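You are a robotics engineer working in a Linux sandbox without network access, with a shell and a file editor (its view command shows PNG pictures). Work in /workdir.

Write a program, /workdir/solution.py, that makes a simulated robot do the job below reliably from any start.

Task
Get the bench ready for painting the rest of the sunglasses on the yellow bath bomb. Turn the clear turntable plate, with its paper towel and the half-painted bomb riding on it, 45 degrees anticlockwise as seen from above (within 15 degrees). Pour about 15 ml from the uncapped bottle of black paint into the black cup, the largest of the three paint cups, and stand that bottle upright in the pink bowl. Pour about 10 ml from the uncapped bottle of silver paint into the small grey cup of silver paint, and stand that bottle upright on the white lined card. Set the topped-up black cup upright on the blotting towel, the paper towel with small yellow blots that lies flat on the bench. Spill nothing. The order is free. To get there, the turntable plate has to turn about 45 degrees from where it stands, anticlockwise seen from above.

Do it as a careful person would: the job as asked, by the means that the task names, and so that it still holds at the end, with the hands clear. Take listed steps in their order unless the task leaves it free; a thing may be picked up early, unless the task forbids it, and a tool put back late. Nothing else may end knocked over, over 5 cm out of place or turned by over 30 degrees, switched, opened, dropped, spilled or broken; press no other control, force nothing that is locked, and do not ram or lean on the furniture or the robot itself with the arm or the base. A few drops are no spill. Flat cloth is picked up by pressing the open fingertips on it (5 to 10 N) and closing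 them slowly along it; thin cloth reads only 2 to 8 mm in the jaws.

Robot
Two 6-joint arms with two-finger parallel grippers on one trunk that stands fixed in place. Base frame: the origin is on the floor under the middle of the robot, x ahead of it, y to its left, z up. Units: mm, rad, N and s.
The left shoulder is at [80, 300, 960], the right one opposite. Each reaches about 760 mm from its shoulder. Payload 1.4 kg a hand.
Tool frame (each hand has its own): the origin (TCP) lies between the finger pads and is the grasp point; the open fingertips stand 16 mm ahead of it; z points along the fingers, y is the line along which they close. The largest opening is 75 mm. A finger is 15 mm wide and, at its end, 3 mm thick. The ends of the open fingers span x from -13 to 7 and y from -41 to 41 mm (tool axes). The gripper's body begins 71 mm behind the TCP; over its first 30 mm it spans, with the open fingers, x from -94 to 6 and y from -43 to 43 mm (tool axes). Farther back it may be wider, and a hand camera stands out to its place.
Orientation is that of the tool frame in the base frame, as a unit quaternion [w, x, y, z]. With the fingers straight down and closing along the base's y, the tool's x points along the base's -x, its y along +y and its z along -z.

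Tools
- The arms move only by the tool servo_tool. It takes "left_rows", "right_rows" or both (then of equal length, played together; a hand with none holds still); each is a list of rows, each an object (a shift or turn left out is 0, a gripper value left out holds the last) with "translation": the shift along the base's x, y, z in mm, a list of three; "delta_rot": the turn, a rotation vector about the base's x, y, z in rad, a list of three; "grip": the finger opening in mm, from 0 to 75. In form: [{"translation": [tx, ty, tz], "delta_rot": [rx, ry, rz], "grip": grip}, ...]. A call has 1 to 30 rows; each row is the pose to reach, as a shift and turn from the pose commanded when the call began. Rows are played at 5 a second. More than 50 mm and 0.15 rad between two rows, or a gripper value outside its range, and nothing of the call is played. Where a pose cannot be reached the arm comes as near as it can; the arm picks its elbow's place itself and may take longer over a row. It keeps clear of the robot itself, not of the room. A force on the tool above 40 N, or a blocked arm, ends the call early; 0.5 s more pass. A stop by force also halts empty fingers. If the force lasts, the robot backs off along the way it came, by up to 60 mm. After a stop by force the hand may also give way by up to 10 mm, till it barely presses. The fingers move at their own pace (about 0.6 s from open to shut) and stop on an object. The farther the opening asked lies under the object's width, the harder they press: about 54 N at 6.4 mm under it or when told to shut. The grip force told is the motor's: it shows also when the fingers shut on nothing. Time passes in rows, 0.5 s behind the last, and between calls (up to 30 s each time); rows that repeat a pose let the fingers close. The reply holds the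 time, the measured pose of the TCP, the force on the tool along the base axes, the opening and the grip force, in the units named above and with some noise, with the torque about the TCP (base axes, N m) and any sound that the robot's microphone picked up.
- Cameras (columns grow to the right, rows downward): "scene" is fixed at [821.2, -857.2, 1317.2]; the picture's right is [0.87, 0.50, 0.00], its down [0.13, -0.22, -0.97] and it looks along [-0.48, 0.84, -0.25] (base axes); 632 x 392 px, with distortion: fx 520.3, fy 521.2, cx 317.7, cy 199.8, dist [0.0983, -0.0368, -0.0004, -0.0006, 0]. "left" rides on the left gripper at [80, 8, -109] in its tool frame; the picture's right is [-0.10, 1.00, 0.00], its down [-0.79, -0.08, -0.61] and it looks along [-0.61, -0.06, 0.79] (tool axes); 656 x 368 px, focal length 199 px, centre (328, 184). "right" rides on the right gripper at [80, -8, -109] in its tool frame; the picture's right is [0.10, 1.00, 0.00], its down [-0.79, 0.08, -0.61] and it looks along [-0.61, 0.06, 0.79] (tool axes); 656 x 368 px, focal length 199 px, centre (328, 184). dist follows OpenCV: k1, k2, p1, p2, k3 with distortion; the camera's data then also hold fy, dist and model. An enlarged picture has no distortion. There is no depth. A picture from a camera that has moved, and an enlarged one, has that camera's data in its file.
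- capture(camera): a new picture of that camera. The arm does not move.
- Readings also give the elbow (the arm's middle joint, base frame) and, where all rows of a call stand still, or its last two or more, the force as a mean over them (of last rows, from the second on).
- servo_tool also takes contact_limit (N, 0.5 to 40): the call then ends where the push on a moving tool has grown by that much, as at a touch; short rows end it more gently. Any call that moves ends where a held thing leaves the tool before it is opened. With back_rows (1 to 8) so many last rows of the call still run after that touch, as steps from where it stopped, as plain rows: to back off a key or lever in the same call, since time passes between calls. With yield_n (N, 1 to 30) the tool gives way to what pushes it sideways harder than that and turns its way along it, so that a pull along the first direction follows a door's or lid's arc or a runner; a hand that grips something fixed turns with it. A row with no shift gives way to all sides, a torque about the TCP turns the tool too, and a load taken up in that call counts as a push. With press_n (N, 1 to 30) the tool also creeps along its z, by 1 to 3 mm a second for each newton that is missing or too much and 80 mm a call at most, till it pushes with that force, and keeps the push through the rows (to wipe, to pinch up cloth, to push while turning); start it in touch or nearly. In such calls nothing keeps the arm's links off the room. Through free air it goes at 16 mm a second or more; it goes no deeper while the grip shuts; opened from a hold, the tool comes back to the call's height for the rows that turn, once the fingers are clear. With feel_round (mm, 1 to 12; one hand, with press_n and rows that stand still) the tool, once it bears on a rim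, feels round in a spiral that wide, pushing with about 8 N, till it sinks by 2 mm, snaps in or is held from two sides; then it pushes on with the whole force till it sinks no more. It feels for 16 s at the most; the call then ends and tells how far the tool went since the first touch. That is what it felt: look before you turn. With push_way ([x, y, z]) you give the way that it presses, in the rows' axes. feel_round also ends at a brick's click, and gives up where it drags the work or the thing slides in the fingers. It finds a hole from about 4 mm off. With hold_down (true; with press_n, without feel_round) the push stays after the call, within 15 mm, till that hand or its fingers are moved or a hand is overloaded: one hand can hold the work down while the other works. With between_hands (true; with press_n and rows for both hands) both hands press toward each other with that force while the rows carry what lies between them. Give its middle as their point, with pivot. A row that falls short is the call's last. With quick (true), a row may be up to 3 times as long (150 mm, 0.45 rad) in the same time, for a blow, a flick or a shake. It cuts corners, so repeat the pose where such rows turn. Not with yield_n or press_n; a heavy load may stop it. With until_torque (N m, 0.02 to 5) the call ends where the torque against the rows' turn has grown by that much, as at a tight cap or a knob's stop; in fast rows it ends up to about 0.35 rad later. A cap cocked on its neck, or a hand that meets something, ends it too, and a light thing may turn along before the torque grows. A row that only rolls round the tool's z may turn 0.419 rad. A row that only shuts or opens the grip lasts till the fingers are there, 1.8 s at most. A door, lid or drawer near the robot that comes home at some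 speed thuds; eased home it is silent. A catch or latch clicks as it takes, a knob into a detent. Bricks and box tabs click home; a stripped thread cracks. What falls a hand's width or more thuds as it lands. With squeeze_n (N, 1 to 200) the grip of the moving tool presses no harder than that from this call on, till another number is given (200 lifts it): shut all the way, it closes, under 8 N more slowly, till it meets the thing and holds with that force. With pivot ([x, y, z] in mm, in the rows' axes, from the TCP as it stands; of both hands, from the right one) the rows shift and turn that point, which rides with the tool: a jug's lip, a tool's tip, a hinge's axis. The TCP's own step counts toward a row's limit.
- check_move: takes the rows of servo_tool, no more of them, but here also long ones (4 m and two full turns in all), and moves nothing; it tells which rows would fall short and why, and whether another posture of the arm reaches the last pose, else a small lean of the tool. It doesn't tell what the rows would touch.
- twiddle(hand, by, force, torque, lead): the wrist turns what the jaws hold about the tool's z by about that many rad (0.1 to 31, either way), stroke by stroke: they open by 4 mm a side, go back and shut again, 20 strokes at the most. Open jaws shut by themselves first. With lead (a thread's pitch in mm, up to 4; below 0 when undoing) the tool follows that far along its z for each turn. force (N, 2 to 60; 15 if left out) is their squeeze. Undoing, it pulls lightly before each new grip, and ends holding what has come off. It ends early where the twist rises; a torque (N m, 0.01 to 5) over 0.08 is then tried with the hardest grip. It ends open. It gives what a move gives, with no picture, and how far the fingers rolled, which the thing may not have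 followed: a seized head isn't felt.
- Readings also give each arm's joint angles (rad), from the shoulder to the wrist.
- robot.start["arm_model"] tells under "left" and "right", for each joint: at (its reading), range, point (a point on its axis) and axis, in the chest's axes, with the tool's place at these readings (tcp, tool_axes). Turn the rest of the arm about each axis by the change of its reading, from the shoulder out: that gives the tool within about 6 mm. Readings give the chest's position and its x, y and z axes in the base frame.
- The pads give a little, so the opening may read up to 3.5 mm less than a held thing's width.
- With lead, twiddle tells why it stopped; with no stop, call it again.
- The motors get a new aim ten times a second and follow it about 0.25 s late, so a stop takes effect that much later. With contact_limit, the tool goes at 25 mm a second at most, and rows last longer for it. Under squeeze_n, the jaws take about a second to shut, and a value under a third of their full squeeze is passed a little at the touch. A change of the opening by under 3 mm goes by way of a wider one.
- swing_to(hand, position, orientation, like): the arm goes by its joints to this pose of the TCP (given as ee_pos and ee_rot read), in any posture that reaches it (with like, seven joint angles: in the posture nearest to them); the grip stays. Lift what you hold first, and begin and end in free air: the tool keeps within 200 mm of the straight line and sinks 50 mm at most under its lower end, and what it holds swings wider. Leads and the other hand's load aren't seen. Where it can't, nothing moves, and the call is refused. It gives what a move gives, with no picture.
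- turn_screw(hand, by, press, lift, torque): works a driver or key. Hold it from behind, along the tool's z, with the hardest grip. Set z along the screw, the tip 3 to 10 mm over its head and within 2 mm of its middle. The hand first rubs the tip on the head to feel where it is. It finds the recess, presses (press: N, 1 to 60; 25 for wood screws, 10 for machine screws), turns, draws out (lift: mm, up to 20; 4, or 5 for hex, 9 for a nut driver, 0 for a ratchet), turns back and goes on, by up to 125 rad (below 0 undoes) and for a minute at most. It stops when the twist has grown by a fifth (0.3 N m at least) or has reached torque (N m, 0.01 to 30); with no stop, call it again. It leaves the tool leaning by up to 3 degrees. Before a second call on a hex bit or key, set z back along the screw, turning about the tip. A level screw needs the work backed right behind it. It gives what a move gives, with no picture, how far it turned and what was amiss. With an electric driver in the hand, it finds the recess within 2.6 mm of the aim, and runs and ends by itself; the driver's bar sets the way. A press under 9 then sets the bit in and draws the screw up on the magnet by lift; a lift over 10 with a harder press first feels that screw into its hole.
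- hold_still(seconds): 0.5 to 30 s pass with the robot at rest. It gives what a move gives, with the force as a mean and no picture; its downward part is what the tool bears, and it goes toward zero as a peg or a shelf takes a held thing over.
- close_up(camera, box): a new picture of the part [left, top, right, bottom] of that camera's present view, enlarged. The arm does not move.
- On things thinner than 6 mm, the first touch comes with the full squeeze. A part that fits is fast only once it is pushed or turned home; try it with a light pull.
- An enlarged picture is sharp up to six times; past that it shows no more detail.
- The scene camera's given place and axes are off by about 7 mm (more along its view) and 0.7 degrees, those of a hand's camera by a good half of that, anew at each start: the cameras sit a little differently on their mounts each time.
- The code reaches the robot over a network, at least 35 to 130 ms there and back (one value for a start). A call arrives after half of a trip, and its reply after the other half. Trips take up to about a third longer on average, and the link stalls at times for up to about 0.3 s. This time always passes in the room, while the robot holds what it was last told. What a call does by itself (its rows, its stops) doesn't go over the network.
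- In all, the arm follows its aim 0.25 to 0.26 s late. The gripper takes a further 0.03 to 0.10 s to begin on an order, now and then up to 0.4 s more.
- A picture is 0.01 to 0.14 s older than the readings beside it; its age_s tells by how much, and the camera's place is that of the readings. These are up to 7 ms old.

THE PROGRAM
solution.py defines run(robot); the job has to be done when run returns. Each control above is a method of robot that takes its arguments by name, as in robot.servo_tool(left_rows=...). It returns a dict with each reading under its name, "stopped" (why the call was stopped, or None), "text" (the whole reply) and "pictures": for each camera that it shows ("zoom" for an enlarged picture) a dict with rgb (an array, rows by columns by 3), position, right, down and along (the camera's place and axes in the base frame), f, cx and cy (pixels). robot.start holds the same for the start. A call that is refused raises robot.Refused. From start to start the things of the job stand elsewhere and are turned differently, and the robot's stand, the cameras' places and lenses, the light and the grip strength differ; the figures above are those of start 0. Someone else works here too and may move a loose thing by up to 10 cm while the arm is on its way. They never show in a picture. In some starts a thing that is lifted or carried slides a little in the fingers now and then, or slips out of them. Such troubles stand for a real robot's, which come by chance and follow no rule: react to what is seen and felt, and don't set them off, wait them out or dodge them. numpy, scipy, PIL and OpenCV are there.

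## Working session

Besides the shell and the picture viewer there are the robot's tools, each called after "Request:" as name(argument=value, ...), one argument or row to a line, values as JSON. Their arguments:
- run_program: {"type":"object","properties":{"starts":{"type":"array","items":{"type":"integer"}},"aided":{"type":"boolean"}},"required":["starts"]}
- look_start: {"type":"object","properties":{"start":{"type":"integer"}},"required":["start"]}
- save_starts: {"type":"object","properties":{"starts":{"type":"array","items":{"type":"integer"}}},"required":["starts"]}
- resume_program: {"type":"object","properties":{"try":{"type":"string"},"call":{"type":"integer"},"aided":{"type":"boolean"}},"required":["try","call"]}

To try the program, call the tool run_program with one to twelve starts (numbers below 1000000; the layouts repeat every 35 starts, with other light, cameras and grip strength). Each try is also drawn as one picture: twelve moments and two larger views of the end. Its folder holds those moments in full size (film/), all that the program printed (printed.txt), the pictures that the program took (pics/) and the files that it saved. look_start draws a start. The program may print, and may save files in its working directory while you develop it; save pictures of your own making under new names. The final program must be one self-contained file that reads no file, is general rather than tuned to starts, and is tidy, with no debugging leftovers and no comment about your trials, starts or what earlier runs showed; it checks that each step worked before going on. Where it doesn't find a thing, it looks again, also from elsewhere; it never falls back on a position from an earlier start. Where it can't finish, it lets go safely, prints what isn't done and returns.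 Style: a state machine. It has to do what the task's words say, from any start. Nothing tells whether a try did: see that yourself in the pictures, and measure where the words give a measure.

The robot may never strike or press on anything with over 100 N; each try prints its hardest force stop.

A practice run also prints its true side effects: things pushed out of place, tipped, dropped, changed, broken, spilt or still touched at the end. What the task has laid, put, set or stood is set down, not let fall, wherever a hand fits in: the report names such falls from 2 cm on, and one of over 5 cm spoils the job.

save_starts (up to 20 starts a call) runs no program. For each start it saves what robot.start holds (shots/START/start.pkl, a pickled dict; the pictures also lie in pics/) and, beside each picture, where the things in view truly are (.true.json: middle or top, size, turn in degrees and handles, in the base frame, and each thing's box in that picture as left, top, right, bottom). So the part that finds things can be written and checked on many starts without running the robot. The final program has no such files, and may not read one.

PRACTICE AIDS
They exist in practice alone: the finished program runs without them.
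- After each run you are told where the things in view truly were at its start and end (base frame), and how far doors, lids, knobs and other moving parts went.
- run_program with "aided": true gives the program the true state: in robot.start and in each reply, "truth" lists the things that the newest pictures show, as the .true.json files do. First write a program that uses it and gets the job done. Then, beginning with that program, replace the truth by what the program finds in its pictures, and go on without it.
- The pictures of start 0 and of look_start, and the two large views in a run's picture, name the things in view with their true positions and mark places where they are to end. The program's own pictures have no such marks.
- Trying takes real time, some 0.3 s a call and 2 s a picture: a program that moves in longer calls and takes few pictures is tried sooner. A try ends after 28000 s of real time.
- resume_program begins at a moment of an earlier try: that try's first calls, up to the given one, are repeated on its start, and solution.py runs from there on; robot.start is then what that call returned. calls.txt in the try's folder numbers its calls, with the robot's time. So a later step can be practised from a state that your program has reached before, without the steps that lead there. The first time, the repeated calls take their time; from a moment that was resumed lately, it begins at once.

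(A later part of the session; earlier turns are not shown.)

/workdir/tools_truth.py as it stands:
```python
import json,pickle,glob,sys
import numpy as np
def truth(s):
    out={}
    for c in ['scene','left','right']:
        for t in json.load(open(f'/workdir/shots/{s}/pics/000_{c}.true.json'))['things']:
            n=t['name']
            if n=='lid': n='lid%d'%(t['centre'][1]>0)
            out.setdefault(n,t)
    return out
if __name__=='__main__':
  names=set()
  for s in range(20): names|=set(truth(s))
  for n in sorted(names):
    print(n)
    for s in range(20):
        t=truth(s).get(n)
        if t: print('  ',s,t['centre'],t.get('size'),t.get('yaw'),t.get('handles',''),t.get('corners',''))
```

```bash
cd /workdir; mkdir -p v; python3 -c "
import pickle,numpy as np
from PIL import Image
ims=[]
for s in range(20):
    d=pickle.load(open(f'shots/{s}/start.pkl','rb'))
    p=d['pictures']['scene']
    print(s,p['position'],p['along'],p['f'],p['rgb'].shape,d['left_ee_pos'],d['right_ee_pos'],d['chest position'], d['pictures']['left']['f'],d['pictures']['right']['f'])
    ims.append(p['rgb'])
Image.fromarray(np.vstack([np.hstack(ims[i*3:i*3+3]) for i in range(3)])).save('v/a.png')
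"
```

```text
0 [ 821.2 -857.2 1317.2] [-0.4829  0.838  -0.2539] 520.3 (392, 632, 3) [306.2, 301.0, 1032.8] [237.6, -461.3, 1034.0] [0.0, 0.2, 960.0] 198.8 198.8
1 [  464.3 -1493.6  1424.5] [ 0.0323  0.9387 -0.3433] 520.3 (392, 632, 3) [305.9, 301.3, 1033.2] [239.4, -465.8, 1034.7] [-0.1, 0.1, 959.8] 198.8 198.8
2 [ 401.8 -924.2 1367.6] [ 0.0996  0.9438 -0.3152] 520.3 (392, 632, 3) [305.5, 300.1, 1033.3] [237.6, -460.9, 1033.6] [0.1, 0.1, 959.9] 198.8 198.8
3 [ 634.2  859.7 1404.1] [-0.2449 -0.8699 -0.4281] 520.3 (392, 632, 3) [305.4, 298.0, 1032.5] [242.6, -467.5, 1033.9] [-0.2, 0.0, 959.9] 198.8 198.8
4 [  840.4 -1124.6  1607.7] [-0.2672  0.8745 -0.4048] 520.3 (392, 632, 3) [306.6, 297.9, 1033.1] [238.3, -460.3, 1034.1] [-0.1, -0.1, 960.0] 198.8 198.8
5 [ 621.   775.2 1232.6] [-0.2696 -0.9371 -0.2217] 494.7 (392, 632, 3) [303.3, 297.5, 1032.9] [237.0, -463.3, 1034.8] [-0.1, -0.2, 959.9] 198.8 198.8
6 [ 952.1  657.2 1268.7] [-0.6344 -0.7172 -0.2884] 478.2 (392, 632, 3) [306.3, 298.5, 1032.9] [237.7, -461.1, 1034.0] [-0.1, 0.1, 960.1] 198.8 198.8
7 [ 801.  -877.6 1327.9] [-0.4559  0.8377 -0.3006] 520.3 (392, 632, 3) [305.7, 302.3, 1033.3] [236.4, -458.8, 1033.8] [-0.1, 0.0, 960.1] 198.8 198.8
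8 [ 928.8 -809.  1279.8] [-0.5797  0.7916 -0.1931] 507.1 (392, 632, 3) [305.5, 299.4, 1031.3] [236.5, -463.2, 1034.4] [-0.0, -0.2, 959.9] 198.8 198.8
9 [ 399.4 -953.1 1255.1] [ 0.0907  0.9715 -0.2189] 520.3 (392, 632, 3) [309.2, 302.4, 1032.6] [236.6, -463.1, 1034.8] [0.0, -0.1, 959.9] 198.8 198.8
10 [ 458.6 -822.4 1241.3] [-0.0161  0.9768 -0.2133] 520.3 (392, 632, 3) [292.6, 377.8, 884.8] [306.5, -302.0, 884.5] [0.1, -0.1, 959.9] 198.8 198.8
11 [ 843.5 -814.1 1445.4] [-0.3703  0.8395 -0.3977] 520.3 (392, 632, 3) [305.8, 300.7, 1032.8] [236.5, -462.7, 1034.2] [-0.0, -0.0, 960.0] 198.8 198.8
12 [ 845.2 -791.6 1442.2] [-0.3658  0.8365 -0.408 ] 520.3 (392, 632, 3) [305.7, 300.0, 1033.3] [236.6, -462.8, 1034.6] [-0.1, -0.0, 959.8] 198.8 198.8
13 [ 782.9  766.3 1397.7] [-0.4023 -0.8062 -0.4337] 496.3 (392, 632, 3) [306.2, 299.1, 1032.9] [237.0, -463.3, 1034.6] [0.2, -0.1, 960.1] 198.8 198.8
14 [ 651.7 -925.8 1281.2] [-0.1677  0.9618 -0.2165] 520.3 (392, 632, 3) [306.7, 299.8, 1032.2] [234.8, -460.5, 1034.2] [0.1, 0.1, 960.0] 198.8 198.8
15 [ 452.5 -925.6 1366.6] [-0.0237  0.9392 -0.3426] 520.3 (392, 632, 3) [309.2, 302.4, 1033.3] [237.0, -462.9, 1034.2] [0.1, 0.0, 960.1] 198.8 198.8
16 [ 667.2 -905.1 1363.9] [-0.1836  0.9402 -0.2868] 520.3 (392, 632, 3) [305.4, 299.9, 1032.8] [236.5, -462.9, 1034.0] [-0.0, -0.2, 960.1] 198.8 198.8
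17 [ 579.   919.5 1440.4] [-0.1886 -0.8564 -0.4806] 486.4 (392, 632, 3) [305.8, 300.7, 1033.2] [238.4, -461.7, 1034.4] [-0.0, 0.1, 960.0] 198.8 198.8
18 [1034.  -655.5 1423.4] [-0.684   0.6307 -0.3665] 500.7 (392, 632, 3) [307.9, 300.5, 1033.2] [236.6, -462.8, 1034.7] [0.1, -0.1, 959.8] 198.8 198.8
19 [ 890.1 -818.9 1280. ] [-0.5501  0.7967 -0.2503] 520.3 (392, 632, 3) [305.9, 300.3, 1033.2] [237.1, -463.3, 1034.6] [0.0, -0.1, 959.8] 198.8 198.8
```

View /workdir/v/a.png

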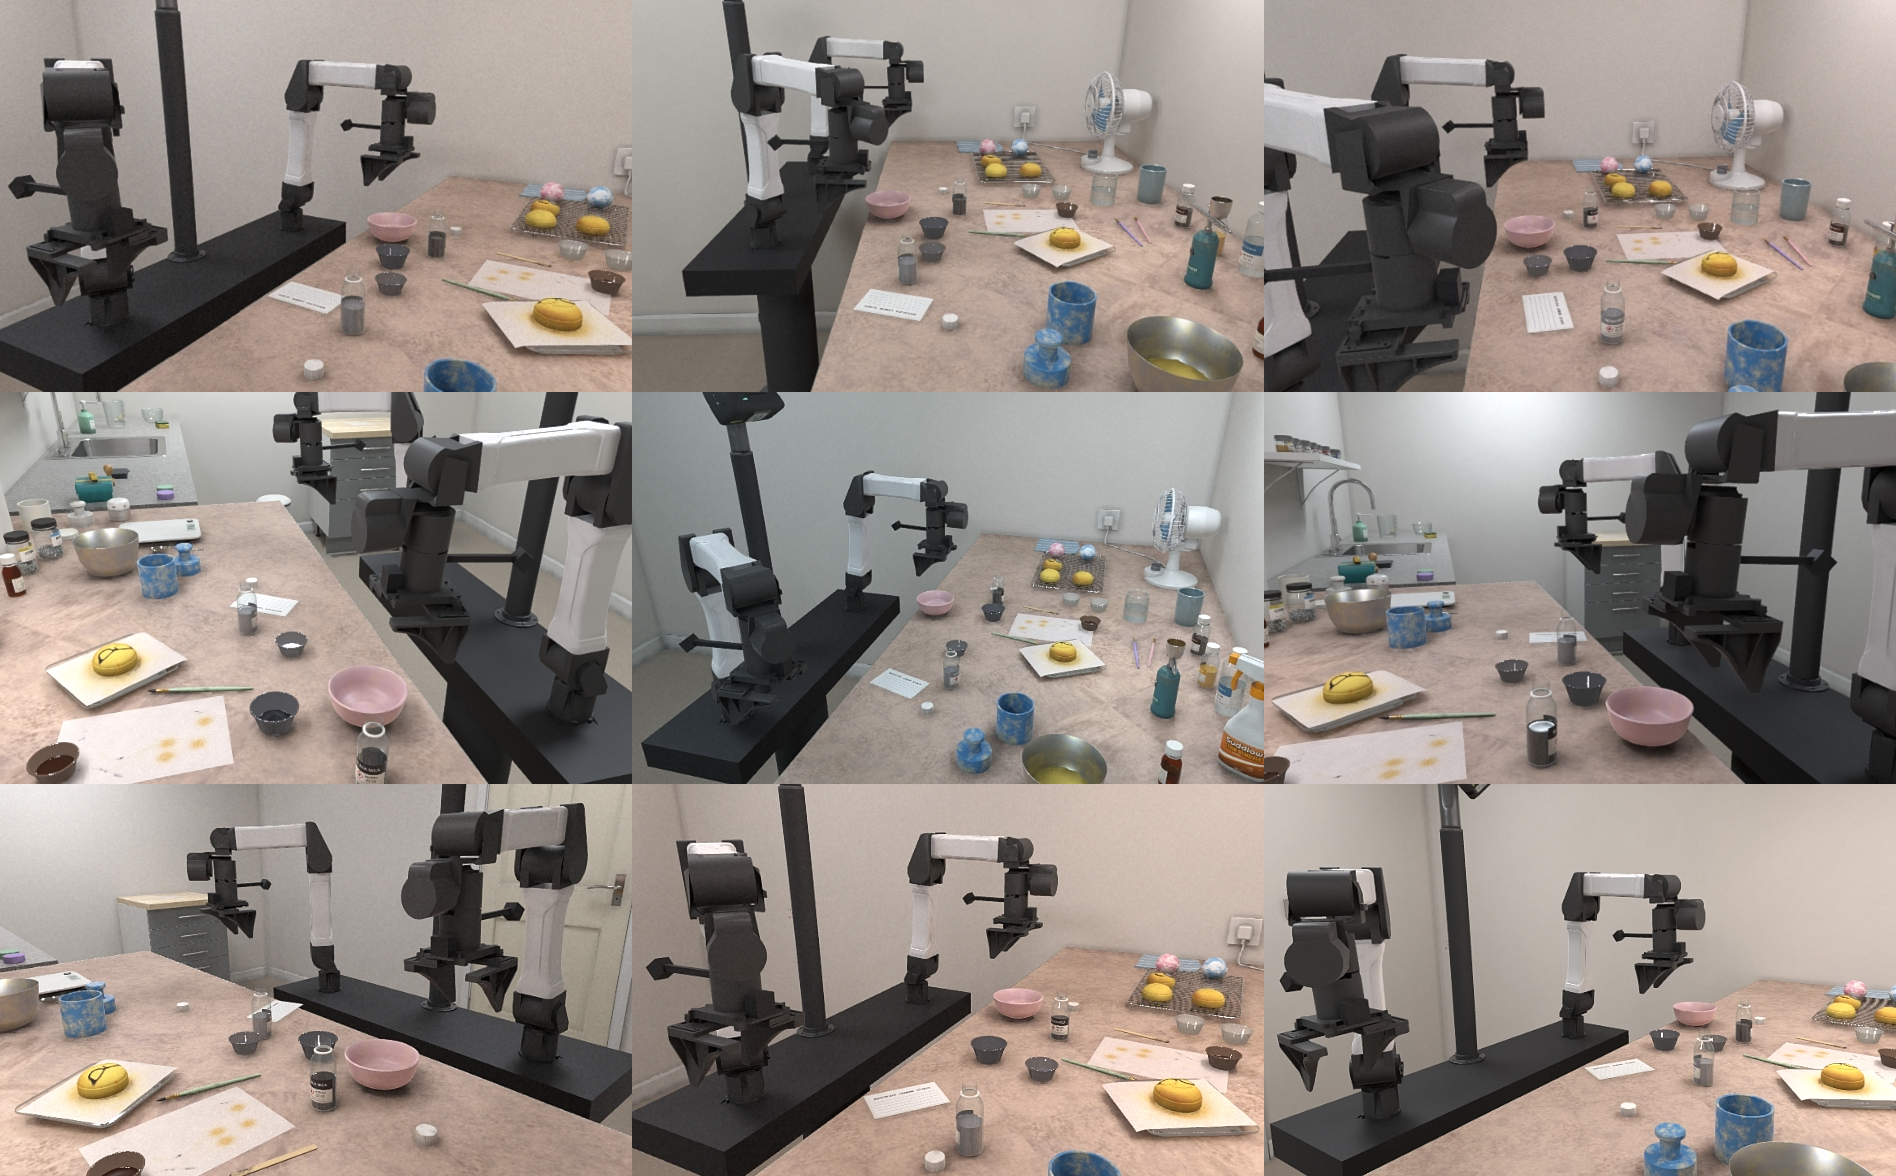

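Request:
save_starts(
  starts=[20,21,22,23,24,25,26,27,28,29,30,31,32,33,34],
)

```text
shots/20: start.pkl, pics/000_scene.true.json, pics/000_right.true.json, pics/000_left.true.json
shots/21: start.pkl, pics/000_scene.true.json, pics/000_right.true.json, pics/000_left.true.json
shots/22: start.pkl, pics/000_scene.true.json, pics/000_right.true.json, pics/000_left.true.json
shots/23: start.pkl, pics/000_scene.true.json, pics/000_right.true.json, pics/000_left.true.json
shots/24: start.pkl, pics/000_scene.true.json, pics/000_right.true.json, pics/000_left.true.json
shots/25: start.pkl, pics/000_scene.true.json, pics/000_right.true.json, pics/000_left.true.json
shots/26: start.pkl, pics/000_scene.true.json, pics/000_right.true.json, pics/000_left.true.json
shots/27: start.pkl, pics/000_scene.true.json, pics/000_right.true.json, pics/000_left.true.json
shots/28: start.pkl, pics/000_scene.true.json, pics/000_right.true.json, pics/000_left.true.json
shots/29: start.pkl, pics/000_scene.true.json, pics/000_right.true.json, pics/000_left.true.json
shots/30: start.pkl, pics/000_scene.true.json, pics/000_right.true.json, pics/000_left.true.json
shots/31: start.pkl, pics/000_scene.true.json, pics/000_right.true.json, pics/000_left.true.json
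shots/32: start.pkl, pics/000_scene.true.json, pics/000_right.true.json, pics/000_left.true.json
shots/33: start.pkl, pics/000_scene.true.json, pics/000_right.true.json, pics/000_left.true.json
shots/34: start.pkl, pics/000_scene.true.json, pics/000_right.true.json, pics/000_left.true.json
```

```bash
cd /workdir; python3 -c "
import pickle,numpy as np
from tools_truth import truth
from PIL import Image
ims=[]
for s in range(35):
    d=pickle.load(open(f'shots/{s}/start.pkl','rb'))
    p=d['pictures']['scene']
    t=truth(s)
    f=lambda n: tuple(int(x) for x in t[n]['centre'][:2]) if n in t else None
    print(s,'TT',f('turntable plate'),'BB',f('black paint bottle'),'BC',f('black paint cup'),'bowl',f('pink weighing bowl'),'SB',f('silver paint bottle'),'SC',f('silver paint cup'),'card',f('batch card'),'z',t['black paint cup']['foot_top_z'],d['left_ee_pos'][2] if s>19 or s==10 else '', p['position'].astype(int) if s>19 else '')
    ims.append(p['rgb'])
sel=[10,13,17,18,20,21,22,23,24]
Image.fromarray(np.vstack([np.hstack([ims[k] for k in sel[i*3:i*3+3]]) for i in range(3)])).save('v/a.png')
"
```

```text
0 TT (772, -29) BB (505, 194) BC (445, 93) bowl (381, 242) SB (493, -187) SC (490, -26) card (371, -124) z [900.0, 936.0]  
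1 TT (772, -429) BB (540, -204) BC (472, -347) bowl (354, -220) SB (420, -564) SC (468, -467) card (399, -655) z [900.0, 936.0]  
2 TT (772, -29) BB (549, 286) BC (499, 50) bowl (396, 184) SB (522, -216) SC (410, 35) card (421, -123) z [900.0, 936.0]  
3 TT (772, 71) BB (443, 406) BC (539, 267) bowl (402, 278) SB (537, -20) SC (473, 79) card (488, -120) z [900.0, 936.0]  
4 TT (772, 71) BB (531, 375) BC (540, 267) bowl (358, 261) SB (523, -110) SC (493, 37) card (399, -137) z [900.0, 936.0]  
5 TT (772, -29) BB (513, 209) BC (414, 57) bowl (364, 197) SB (397, -125) SC (512, -66) card (378, -286) z [900.0, 936.0]  
6 TT (772, -29) BB (541, 210) BC (439, 82) bowl (430, 223) SB (457, -65) SC (520, -30) card (352, -164) z [900.0, 936.0]  
7 TT (772, -79) BB (522, 125) BC (432, -41) bowl (396, 207) SB (525, -315) SC (545, -63) card (373, -243) z [900.0, 936.0]  
8 TT (772, 171) BB (519, 380) BC (388, 226) bowl (360, 453) SB (548, 77) SC (486, 281) card (376, 47) z [900.0, 936.0]  
9 TT (772, -29) BB (519, 177) BC (411, 69) bowl (355, 259) SB (423, -50) SC (539, -68) card (522, -194) z [900.0, 936.0]  
10 TT (822, 21) BB (495, 366) BC (563, 209) bowl (407, 233) SB (520, -190) SC (425, 25) card (481, -114) z [900.0, 936.0] 884.8 
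11 TT (772, -29) BB (499, 185) BC (456, 81) bowl (350, 266) SB (486, -107) SC (447, -21) card (382, -213) z [900.0, 936.0]  
12 TT (772, 71) BB (516, 360) BC (513, 273) bowl (367, 184) SB (486, -61) SC (525, 51) card (387, -190) z [900.0, 936.0]  
13 TT (772, 21) BB (519, 297) BC (476, 111) bowl (403, 296) SB (512, -92) SC (549, -5) card (411, -151) z [900.0, 936.0]  
14 TT (772, -29) BB (546, 248) BC (370, 105) bowl (385, 308) SB (421, -164) SC (538, -28) card (404, -62) z [900.0, 936.0]  
15 TT (772, -29) BB (515, 253) BC (412, 17) bowl (362, 219) SB (478, -62) SC (509, 68) card (416, -210) z [900.0, 936.0]  
16 TT (772, -29) BB (528, 205) BC (445, 89) bowl (407, 230) SB (512, -125) SC (543, -34) card (423, -32) z [900.0, 936.0]  
17 TT (772, 171) BB (485, 390) BC (391, 253) bowl (356, 427) SB (518, -63) SC (494, 101) card (367, 142) z [900.0, 936.0]  
18 TT (772, 21) BB (485, 353) BC (490, 105) bowl (359, 221) SB (545, -36) SC (460, -30) card (398, -134) z [900.0, 936.0]  
19 TT (772, 21) BB (527, 363) BC (458, 112) bowl (371, 294) SB (546, -54) SC (427, 24) card (378, -228) z [900.0, 936.0]  
20 TT (772, -29) BB (539, 256) BC (490, 6) bowl (409, 159) SB (547, -254) SC (513, -79) card (347, -45) z [900.0, 936.0] 1033.9 [ 590 -892 1450]
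21 TT (772, 21) BB (518, 331) BC (403, 118) bowl (402, 238) SB (516, 17) SC (371, 20) card (422, -171) z [900.0, 936.0] 1033.0 [ 704 -890 1343]
22 TT (772, -29) BB (468, 180) BC (404, 80) bowl (350, 259) SB (526, -100) SC (383, -43) card (380, -154) z [900.0, 936.0] 1033.3 [ 652 -875 1451]
23 TT (772, -29) BB (519, 299) BC (407, 46) bowl (395, 212) SB (543, -159) SC (524, -57) card (395, -148) z [900.0, 936.0] 1033.1 [ 762 -843 1429]
24 TT (772, -29) BB (484, 233) BC (493, 65) bowl (373, 203) SB (519, -217) SC (515, -64) card (420, -60) z [900.0, 936.0] 1032.8 [ 793  719 1215]
25 TT (772, -29) BB (514, 286) BC (418, 49) bowl (382, 188) SB (525, -98) SC (457, -40) card (342, -132) z [900.0, 936.0] 1033.1 [ 706  732 1354]
26 TT (772, -429) BB (447, -96) BC (467, -324) bowl (379, -210) SB (484, -501) SC (463, -426) card (487, -617) z [900.0, 936.0] 1033.6 [  522 -1092  1477]
27 TT (772, -29) BB (548, 289) BC (436, 37) bowl (426, 248) SB (510, -90) SC (510, -171) card (357, -133) z [900.0, 936.0] 1033.3 [ 715 -937 1244]
28 TT (822, 21) BB (587, 172) BC (501, 113) bowl (405, 280) SB (534, -49) SC (441, 5) card (402, -108) z [900.0, 936.0] 1035.2 [ 772 -757 1291]
29 TT (772, -29) BB (545, 139) BC (424, 79) bowl (420, 215) SB (538, -259) SC (474, -38) card (373, -118) z [900.0, 936.0] 1033.2 [ 898  650 1388]
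30 TT (772, -29) BB (546, 179) BC (417, 62) bowl (391, 290) SB (538, -110) SC (484, -42) card (408, -182) z [900.0, 936.0] 1033.0 [ 854  697 1447]
31 TT (772, -29) BB (522, 236) BC (465, 90) bowl (381, 261) SB (481, -42) SC (395, 1) card (515, -225) z [900.0, 936.0] 1033.0 [ 829  714 1340]
32 TT (772, -29) BB (509, 215) BC (450, 74) bowl (364, 199) SB (517, -257) SC (546, -130) card (387, -103) z [900.0, 936.0] 1033.0 [  621 -1223  1525]
33 TT (772, -29) BB (504, 297) BC (422, 25) bowl (384, 194) SB (501, -154) SC (550, -47) card (388, -198) z [900.0, 936.0] 1032.7 [ 597  772 1349]
34 TT (822, 21) BB (573, 181) BC (498, 135) bowl (406, 294) SB (529, -131) SC (532, 21) card (399, -73) z [900.0, 936.0] 1034.3 [1086 -572 1306]
```

View /workdir/v/a.png

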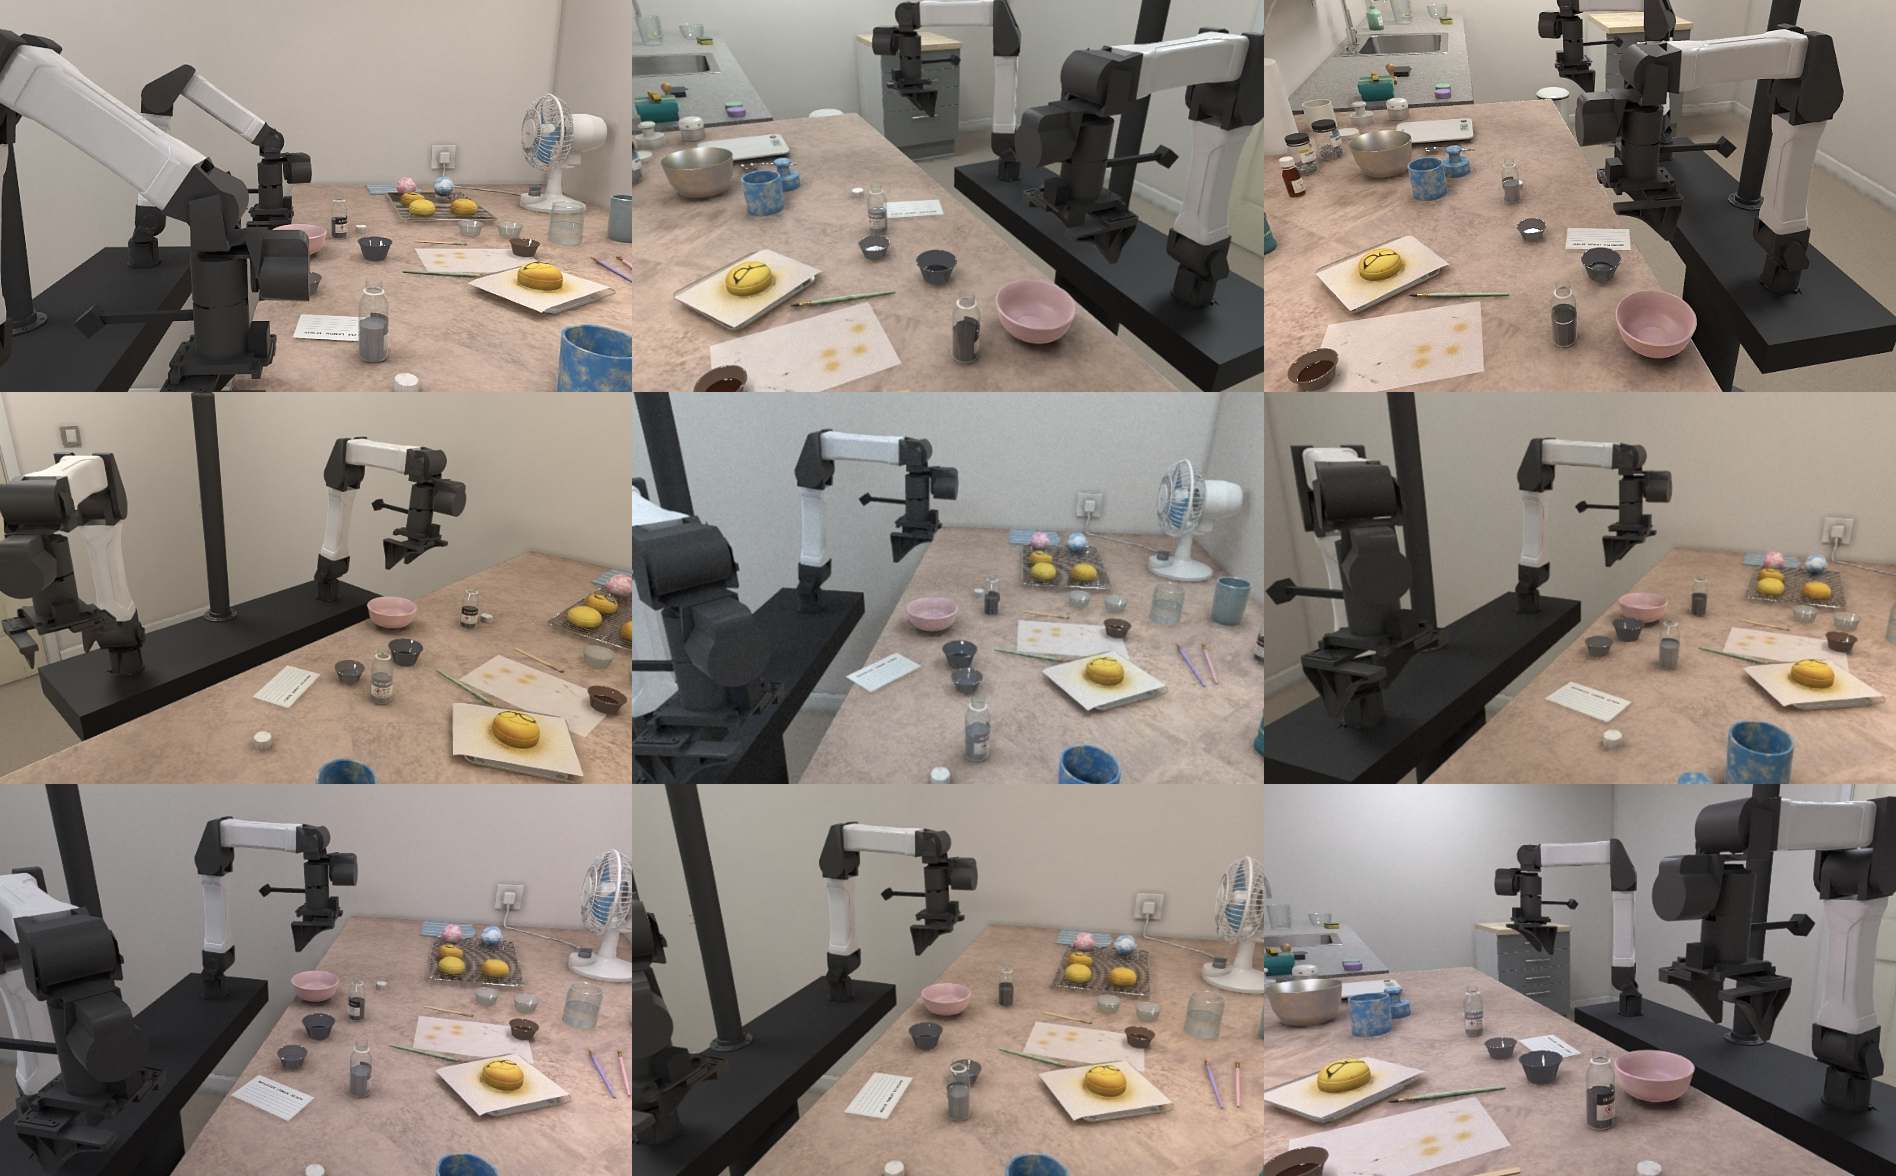

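```bash
mkdir -p /workdir/dev; cd /workdir; mv tools_truth.py dev/; cat > dev/kin0.py <<'E'
import pickle,numpy as np
from scipy.spatial.transform import Rotation as Rot
np.set_printoptions(precision=4,suppress=True,linewidth=160)
for s in (0,10,3):
  d=pickle.load(open(f'/workdir/shots/{s}/start.pkl','rb'))
  for h in ('left','right'):
    m=d['arm_model'][h]
    q=np.array([0,0,0,np.pi/2,np.pi/2,np.pi/2,0])
    R=np.eye(3);t=np.zeros(3);P=[]
    for i in range(7):
        p=np.array(m['point'][i]);a=np.array(m['axis'][i])
        P.append(R@p+t)
        if not a.any(): continue
        r=Rot.from_rotvec(a/np.linalg.norm(a)*(q[i]-m['at'][i])).as_matrix()
        t=t+R@(p-r@p);R=R@r
    print(h,np.array(P).round(1).tolist(),R@m['tcp']+t,(R@np.array(m['tool_axes']).T).round(4).tolist())
    Rt=Rot.from_quat(np.roll(d[h+'_ee_rot'],-1)).as_matrix();p=d['pictures'][h]
    print(Rt.T@(p['position']-d[h+'_ee_pos']),Rt.T@p['right'],Rt.T@p['down'],Rt.T@p['along'])
E
python3 dev/kin0.py
python3 -c "
import pickle,numpy as np
from PIL import Image
ims=[]
for s in (0,4,10):
    d=pickle.load(open(f'shots/{s}/start.pkl','rb'))
    ims.append(np.hstack([d['pictures'][c]['rgb'] for c in ('left','right')]))
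Image.fromarray(np.vstack(ims)).save('v/a.png')
"
```

```text
left [[60.0, 300.0, -40.9], [80.0, 300.0, -0.0], [80.0, 300.0, -0.0], [80.0, 299.9, 264.0], [325.0, 300.0, 324.0], [364.5, 299.9, 250.0], [325.0, 300.0, 214.7]] [280.9936 299.9475  83.6917] [[-1.0, 0.0, -0.0], [-0.0, 1.0, 0.0], [-0.0, 0.0, -1.0]]
[  78.8207    6.495  -108.6074] [-0.0963  0.9953  0.0006] [-0.7858 -0.0758 -0.6139] [-0.611  -0.0595  0.7895]
right [[60.0, -300.0, -40.9], [80.0, -300.0, -0.0], [80.0, -300.0, -0.0], [80.0, -300.0, 264.0], [325.0, -300.0, 324.0], [364.5, -300.0, 250.0], [325.0, -299.9, 214.7]] [ 280.9648 -299.9586   83.647 ] [[-1.0, 0.0, -0.0001], [-0.0, 1.0, -0.0], [0.0, 0.0001, -1.0]]
[  79.6981   -7.8618 -109.4958] [0.099  0.995  0.0008] [-0.7866  0.0787 -0.6124] [-0.6095  0.0599  0.7905]
left [[60.0, 300.0, -40.9], [80.0, 300.0, 0.0], [80.0, 300.0, 0.0], [80.0, 300.0, 264.0], [325.0, 300.0, 324.0], [364.5, 300.0, 250.0], [325.0, 300.0, 214.7]] [280.9844 299.9621  83.747 ] [[-1.0, -0.0001, -0.0], [-0.0001, 1.0, -0.0], [0.0, -0.0, -1.0]]
[  80.452     6.5087 -108.661 ] [-0.0974  0.9952  0.0004] [-0.7864 -0.0768 -0.613 ] [-0.61 -0.06  0.79]
right [[60.0, -300.0, -40.9], [80.0, -300.0, 0.0], [80.0, -300.0, 0.0], [80.0, -300.0, 263.9], [324.9, -300.0, 324.0], [364.5, -300.1, 249.9], [325.0, -300.0, 214.7]] [ 280.9972 -299.9781   83.686 ] [[-1.0, 0.0001, -0.0001], [0.0002, 1.0, -0.0001], [0.0001, -0.0001, -1.0]]
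[  80.2627   -8.356  -109.4738] [0.0985 0.9951 0.0002] [-0.7873  0.078  -0.6117] [-0.6087  0.06    0.7911]
left [[60.0, 300.0, -40.9], [80.0, 300.0, 0.0], [80.0, 300.0, 0.0], [80.0, 300.0, 264.0], [324.9, 300.0, 324.1], [364.5, 300.0, 250.1], [325.0, 300.0, 214.8]] [280.9989 300.0118  83.7181] [[-1.0, 0.0, 0.0001], [0.0, 1.0, -0.0], [-0.0002, -0.0, -1.0]]
[  78.4781    9.1195 -108.8586] [-0.0994  0.995   0.    ] [-0.7874 -0.0787 -0.6113] [-0.6083 -0.0608  0.7914]
right [[60.0, -300.0, -40.9], [80.0, -300.0, 0.0], [80.0, -300.0, 0.0], [80.0, -300.0, 264.0], [325.0, -300.0, 324.0], [364.5, -300.0, 250.0], [325.0, -300.0, 214.7]] [ 280.9904 -299.9817   83.6688] [[-1.0, 0.0001, -0.0], [0.0001, 1.0, -0.0], [0.0, 0.0, -1.0]]
[  80.1154   -7.9204 -109.6701] [ 0.0955  0.9954 -0.0001] [-0.7873  0.0754 -0.612 ] [-0.6092  0.0586  0.7909]
```

View /workdir/v/a.png

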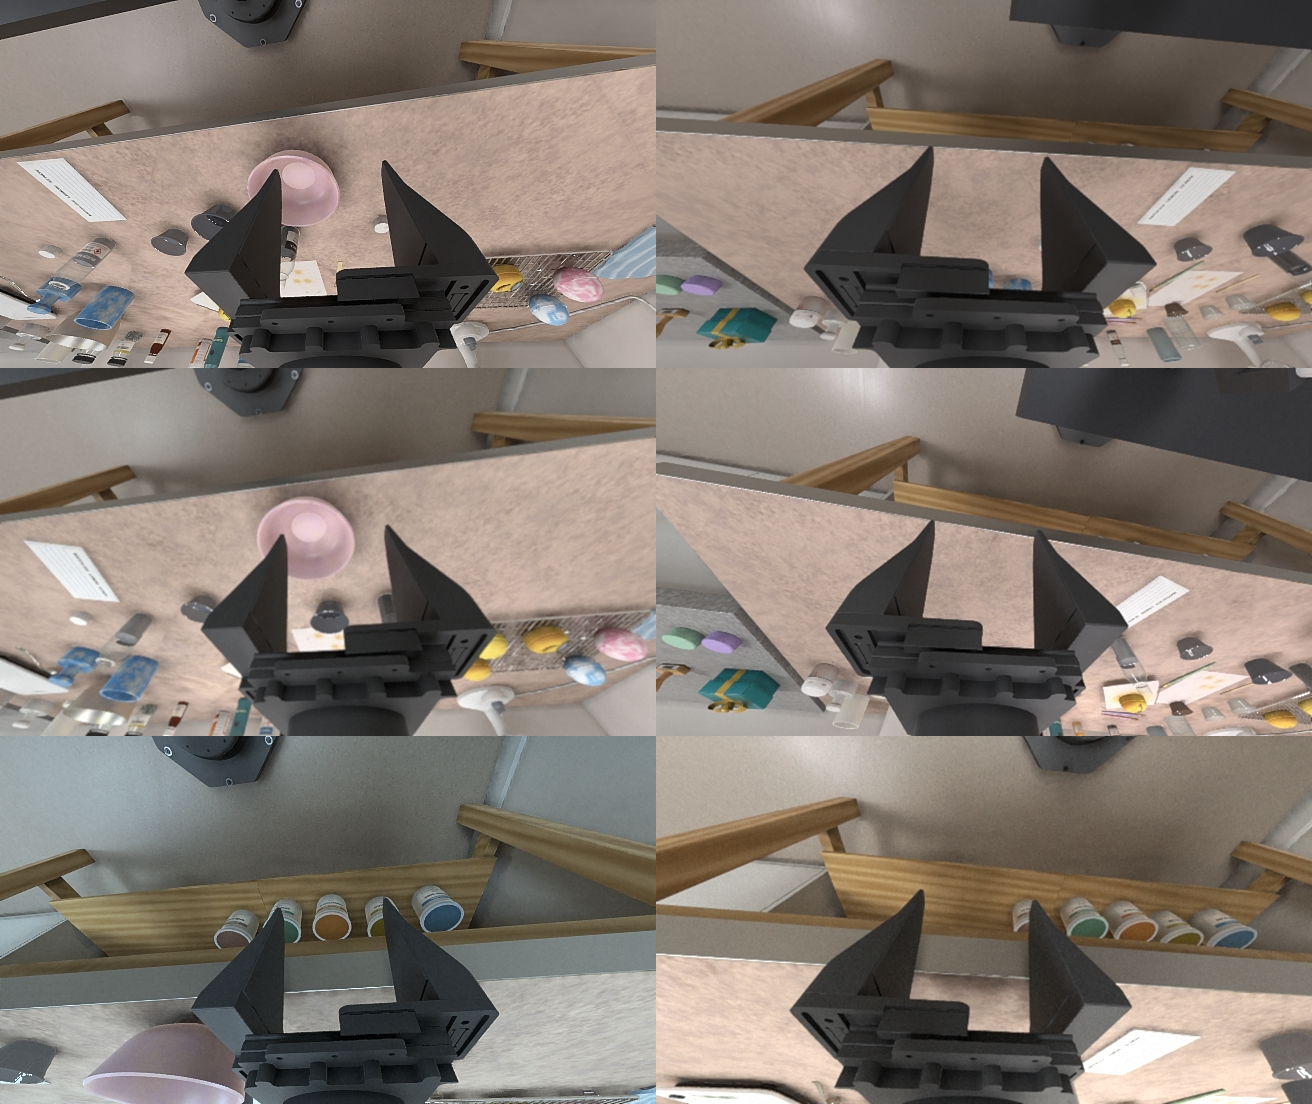

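```bash
cd /workdir; cat > dev/kin.py <<'E'
import numpy as np
from scipy.spatial.transform import Rotation as Rot
SIDE={'left':1.0,'right':-1.0}
R0=np.diag([-1.,1.,-1.])
TCP_W=np.array([44.,0,166.3])
LO=np.array([-2.5,-1.536,-1.536,-3.107,-1.536,-2.059]);HI=np.array([2.5,2.059,1.4835,-0.035,1.536,2.059])
def rx(a): c,s=np.cos(a),np.sin(a); return np.array([[1,0,0],[0,c,-s],[0,s,c]])
def ry(a): c,s=np.cos(a),np.sin(a); return np.array([[c,0,s],[0,1,0],[-s,0,c]])
def rz(a): c,s=np.cos(a),np.sin(a); return np.array([[c,-s,0],[s,c,0],[0,0,1]])
def from_reading(h,q):
    s=SIDE[h]; return np.array([-s*q[0],q[1],q[3]-np.pi/2,q[4]-np.pi/2,s*(q[5]-np.pi/2),s*q[6]])
def fk(h,a):
    R=rz(a[0]);p=np.array([60,300*SIDE[h],960.])+R@[20,0,0]
    R=R@ry(a[1]);p=p+R@[0,0,264]
    R=R@ry(a[2]);p=p+R@[245,0,60]
    R=R@ry(a[3]);p=p+R@[0,0,-74]
    R=R@rx(a[4])@rz(a[5])@R0
    return p+R@TCP_W,R
def ik(h,p,R):
    W=p-R@TCP_W-[60,300*SIDE[h],960]
    a0=np.arctan2(W[1],W[0]);M=rz(-a0)@R@R0
    a4=-np.arcsin(np.clip(M[1,2],-1,1));P=np.arctan2(M[0,2],M[2,2]);a5=np.arctan2(M[1,0],M[1,1])
    r=np.hypot(W[0],W[1])-20+74*np.sin(P);z=W[2]+74*np.cos(P)
    d=np.hypot(r,z);L1=264;L2=np.hypot(245,60)
    if d>L1+L2: return None
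    a1=np.arctan2(r,z)-np.arccos((L1*L1+d*d-L2*L2)/(2*L1*d))
    f=np.arctan2(r-L1*np.sin(a1),z-L1*np.cos(a1))-np.arctan2(245,60)
    return np.array([a0,a1,f-a1,P-f,a4,a5])
def margin(a): return -9 if a is None else min((a-LO).min(),(HI-a).min())
def ori(az,pitch,roll=0):
    return rz(np.radians(az))@ry(np.radians(pitch-90))@rz(np.radians(roll))@R0
def qmat(q): return Rot.from_quat(np.roll(q,-1)).as_matrix()
E
cat > dev/ex1.py <<'E'
import pickle,time
def run(robot):
    log=[]
    st={h:(np.array(robot.start[h+'_ee_pos']),qmat(robot.start[h+'_ee_rot'])) for h in SIDE}
    aj={h:from_reading(h,robot.start[h+'_joint angles']) for h in SIDE}
    def rec(tag,r):
        r=dict(r); r['cmd']=dict(st); log.append((tag,r)); return r
    def goj(h,a,grip=75):
        p0,R0_=st[h]
        n=2
        while True:
            P=[fk(h,aj[h]+(a-aj[h])*(0.5-0.5*np.cos(np.pi*k/n))) for k in range(n+1)]
            if all(np.linalg.norm(P[k+1][0]-P[k][0])<35 and Rot.from_matrix(P[k+1][1]@P[k][1].T).magnitude()<0.14 for k in range(n)): break
            n+=1
        P=P[1:]+[P[-1]]*2
        while P:
            c,P=P[:30],P[30:]
            p0,R0_=st[h]
            rows=[{'translation':(p-p0).tolist(),'delta_rot':Rot.from_matrix(R@R0_.T).as_rotvec().tolist(),'grip':grip} for p,R in c]
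            t=time.time()
            r=robot.servo_tool(**{h+'_rows':rows})
            st[h]=c[-1]
            print('call',len(rows),round(time.time()-t,2),r['stopped'],list(r.get('pictures',{})))
        aj[h]=a
        print(h,'err',(np.array(r[h+'_ee_pos'])-st[h][0]).round(1),np.degrees(from_reading(h,r[h+'_joint angles'])-a).round(2),r[h+'_wrist_force'])
        return r
    rec('start',robot.start)
    T={t['name']:t for t in robot.start['truth']} if isinstance(robot.start['truth'],list) else None
    print(type(robot.start['truth']), str(robot.start['truth'])[:300])
    for box in ([385,200,490,265],[340,235,445,300],[300,265,420,340],[480,275,632,370],[460,240,632,346],[320,80,480,200],[0,150,200,330]):
        t=time.time()
        r=rec('sz',robot.close_up(camera='scene',box=box)); print(time.time()-t,{k:(v if k!='rgb' else v.shape) for k,v in r['pictures']['zoom'].items()})
    print(r['text'], list(r))
    for h in SIDE:
        s=SIDE[h]
        for a in ([0,0,-0.3,-0.1,0,0],[-0.6*s,0.1,-0.35,-0.1,0,0],[-0.6*s,0.3,-0.7,-0.1,0,1.57],[-0.6*s,0.3,-0.7,-0.1,0,-1.57],[-0.3*s,0.3,-0.7,-0.1,0.6,-2.0],[-0.3*s,0.3,-0.7,-0.1,-0.6,2.0],[-0.5*s,0.7,-1.2,-0.1,-0.6,2.0],[-0.4*s,0.6,-0.7,-0.3,0,0],[0.5*s,0,-0.2,-0.1,0,0]):
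            r=goj(h,np.array(a))
            rec('mv_'+h,r)
            r=rec('cap_'+h,robot.capture(camera=h))
        print(r['text'])
    rec('sc',robot.capture(camera='scene'))
    print(log[-3][1]['text'])
    pickle.dump(log,open('log.pkl','wb'))
E
cat dev/kin.py dev/ex1.py > solution.py; cd dev; python3 -c "
from kin import *
s=1
for a in ([0,0,-0.3,-0.1,0,0],[-0.6*s,0.1,-0.35,-0.1,0,0],[-0.6*s,0.3,-0.7,-0.1,0,1.57],[-0.6*s,0.3,-0.7,-0.1,0,-1.57],[-0.3*s,0.3,-0.7,-0.1,0.6,-2.0],[-0.3*s,0.3,-0.7,-0.1,-0.6,2.0],[-0.5*s,0.7,-1.2,-0.1,-0.6,2.0],[-0.4*s,0.6,-0.7,-0.3,0,0],[0.5*s,0,-0.2,-0.1,0,0]):
    p,R=fk('left',a);print(p.round(),(p+R@[80,8,-109]).round(),(R@[-.61,-.06,.79]).round(2),ik('left',p,R).round(2))
"
```

```text
[ 349.  300. 1115.] [ 233.  308. 1184.] [ 0.87 -0.06 -0.49] [ 0.  -0.  -0.3 -0.1 -0.   0. ]
[ 316.  125. 1101.] [ 227.  195. 1176.] [ 0.66 -0.53 -0.53] [-0.6   0.1  -0.35 -0.1  -0.   -0.  ]
[ 378.   29. 1152.] [ 284.   -3. 1244.] [ 0.7   0.26 -0.66] [-0.6   0.3  -0.7  -0.1  -0.    1.57]
[ 428.  102. 1152.] [ 436.  193. 1251.] [-0.07 -0.69 -0.72] [-0.6   0.3  -0.7  -0.1  -0.   -1.57]
[ 486.  301. 1206.] [ 460.  305. 1339.] [ 0.18 -0.05 -0.98] [-0.3  0.3 -0.7 -0.1  0.6 -2. ]
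[ 411.   59. 1206.] [ 372.   69. 1335.] [ 0.29 -0.06 -0.95] [-0.3  0.3 -0.7 -0.1 -0.6  2. ]
[ 436.  -50. 1187.] [ 389.  -26. 1311.] [ 0.36 -0.16 -0.92] [-0.5  0.7 -1.2 -0.1 -0.6  2. ]
[ 484.  121. 1024.] [ 380.  173. 1093.] [ 0.78 -0.39 -0.49] [-0.4  0.6 -0.7 -0.3 -0.  -0. ]
[ 303.  433. 1089.] [ 204.  388. 1169.] [ 0.75  0.34 -0.57] [ 0.5  0.  -0.2 -0.1 -0.  -0. ]
```

Request:
run_program(
  starts=[0],
  aided=true,
)

```text
start 0: the program ran to its end; ended at 91 s after 48 calls; force stops 0; side effects: none; picture: runs/003_start0/film.png
truly, at the start (base frame, mm): turntable plate middle [772.0, -29.0, 916.0], turned to 0.0 degrees (shut 0.0, open 360.0); black paint bottle middle [505.0, 194.0, 951.0], turned 179.0 degrees; black paint cup middle [445.0, 93.0, 918.0], turned 84.0 degrees; pink weighing bowl middle [381.0, 242.0, 926.0], turned -107.0 degrees; silver paint bottle middle [493.0, -187.0, 951.0], turned -129.0 degrees; silver paint cup middle [490.0, -26.0, 914.0], turned -169.0 degrees; batch card middle [371.0, -124.0, 901.0], turned 177.0 degrees; blotting paper towel middle [719.0, 149.0, 900.0], its own corners [[605.0, 225.0, 900.0], [605.0, 75.0, 900.0], [833.0, 74.0, 900.0], [833.0, 224.0, 900.0]], 100% lying open; lid middle [500.0, 360.0, 907.0], turned -90.0 degrees; lid middle [500.0, -320.0, 907.0], turned -90.0 degrees; stirring stick middle [670.0, 265.0, 901.0], turned -12.0 degrees; blue mould plunger middle [640.0, -445.0, 932.0], turned -90.0 degrees; unpainted bath bomb middle [670.0, 485.0, 935.0], turned -145.0 degrees; mint green paintbrush middle [637.0, 55.0, 904.0], turned -12.0 degrees
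truly, at the end (base frame, mm): turntable plate middle [772.0, -29.0, 916.0], turned to 0.0 degrees (shut 0.0, open 360.0); black paint bottle middle [505.0, 194.0, 951.0], turned 179.0 degrees; black paint cup middle [445.0, 93.0, 918.0], turned 84.0 degrees; pink weighing bowl middle [381.0, 242.0, 926.0], turned -107.0 degrees; silver paint bottle middle [493.0, -187.0, 951.0], turned -129.0 degrees; silver paint cup middle [490.0, -26.0, 914.0], turned -169.0 degrees; batch card middle [371.0, -124.0, 901.0], turned 177.0 degrees; blotting paper towel middle [719.0, 149.0, 900.0], its own corners [[605.0, 225.0, 900.0], [605.0, 75.0, 900.0], [833.0, 74.0, 900.0], [833.0, 224.0, 900.0]], 100% lying open; lid middle [500.0, 360.0, 907.0], turned -90.0 degrees; lid middle [500.0, -320.0, 907.0], turned -90.0 degrees; blue mould plunger middle [640.0, -445.0, 932.0], turned -90.0 degrees; unpainted bath bomb middle [670.0, 485.0, 935.0], turned -145.0 degrees; finished bath bomb middle [665.0, 595.0, 935.0], turned -148.0 degrees; blue mould sleeve middle [700.0, -340.0, 937.0], turned -90.0 degrees; stirring stick middle [670.0, 265.0, 901.0], turned -12.0 degrees; teaspoon middle [655.0, -585.0, 907.0], turned -6.0 degrees
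truly, parts that move: turntable plate turns from 0 (shut) to 360 (open) degrees: 0 at the start, 0 to 0 on the way, 0 at the end
-0.23] [-3.8, 2.2, -4.8]
call 30 5.93 None []
call 8 2.8 None []
left err [ 0.1  1.3 -0.9] [0.06 0.   0.13 0.01 0.01 0.46] [1.3, -0.5, 1.5]
call 12 2.7 None []
left err [ 0.5 -2.2 -2.3] [-0.11  0.11  0.01  0.01 -0.68  0.4 ] [-2.2, 1.0, -3.2]
call 30 6.22 None []
call 19 4.98 None []
left err [ 1.6  0.6 -3.3] [ 0.    0.23  0.13  0.01  0.7  -0.29] [1.9, -0.7, 1.6]
call 8 1.93 None []
left err [-0.4  2.8  2. ] [ 0.17 -2.23  3.74 -1.88  0.18  0.11] [-3.7, 3.1, -3.7]
call 25 5.46 None []
left err [-1.  -2.5 -4.4] [-0.17  0.34  0.41 -0.22 -0.27  0.57] [2.2, -1.5, 0.5]
call 20 4.41 None []
left err [ 3.3 -0.2 -0.1] [-0.46  0.4  -0.33 -0.27  0.13  0.  ] [2.2, 0.2, 1.2]
taken
call 12 2.66 None []
right err [-1.1 -0.9 -2.9] [-0.17  0.4   0.18  0.36  0.22  0.17] [-0.6, -0.8, -1.4]
call 10 2.45 None []
right err [-0.6 -1.6 -0.4] [-0.06 -0.34  0.47 -0.05 -0.01  0.11] [-1.4, -1.6, -4.0]
call 20 4.17 None []
right err [-2.  -1.2  1. ] [ 0.   -0.29  0.13  0.36 -0.01 -0.34] [-1.9, -1.5, -2.6]
call 30 6.03 None []
call 8 2.69 None []
right err [-0.7 -0.6  0.2] [-0.06  0.29 -0.68  0.53  0.1   0.74] [-2.7, -2.3, -4.0]
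call 12 2.73 None []
right err [ 0.8  0.7 -3.6] [ 0.23  0.23  0.18 -0.05 -0.7   0.17] [-0.7, 0.4, -1.5]
call 30 6.0 None []
call 19 4.52 None []
right err [ 0.8  1.  -2.8] [ 0.    0.11  0.3  -0.16  0.39 -0.17] [1.8, -0.3, 2.9]
call 9 2.17 None []
right err [-1.3 -2.   4.3] [-0.17  0.4  -1.94  1.04  0.16 -0.11] [-1.6, -1.4, -0.9]
call 26 5.65 None []
right err [-0.1  0.1 -4.4] [ 0.06  0.63 -0.1   0.3  -0.18  0.57] [-3.0, -0.9, -2.9]
call 20 4.32 None []
right err [ 3.2 -0.9 -0.4] [ 0.23  0.4  -0.33 -0.39 -0.18 -0.  ] [3.1, -1.3, 3.3]
taken
clock: 91.1
left_ee_pos: [305.3, 432.9, 1088.2]
left_ee_rot: [0.146, -0.243, 0.958, 0.038]
left_wrist_force: [1.2, 0.6, 1.7]
left_mean force: [1.66, 0.43, 1.0]
left_ft_torque: [0.01, -0.02, 0.01]
left_width: 75.1
left_gripper_force: 0.1
left_joint angles: [-0.496, 0.005, 0.0, 1.368, 1.466, 1.573, 0.0]
left_elbow: [79.1, 309.9, 1224.2]
right_ee_pos: [306.4, -433.8, 1088.5]
right_ee_rot: [0.146, 0.244, 0.958, -0.038]
right_wrist_force: [3.1, -1.3, 3.3]
right_mean force: [3.94, -1.73, 3.69]
right_ft_torque: [0.01, -0.03, 0.01]
right_width: 75.1
right_gripper_force: 0.0
right_joint angles: [-0.496, 0.007, 0.0, 1.365, 1.464, 1.574, 0.0]
right_elbow: [78.9, -310.2, 1224.1]
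right joints allow a turn about the tool's z of: [2.094, -2.094]
chest position: [0.0, 0.2, 960.0]
chest axes: [[1.0, 0.0, 0.0], [0.0, 1.0, 0.0], [0.0, 0.0, 1.0]]
```

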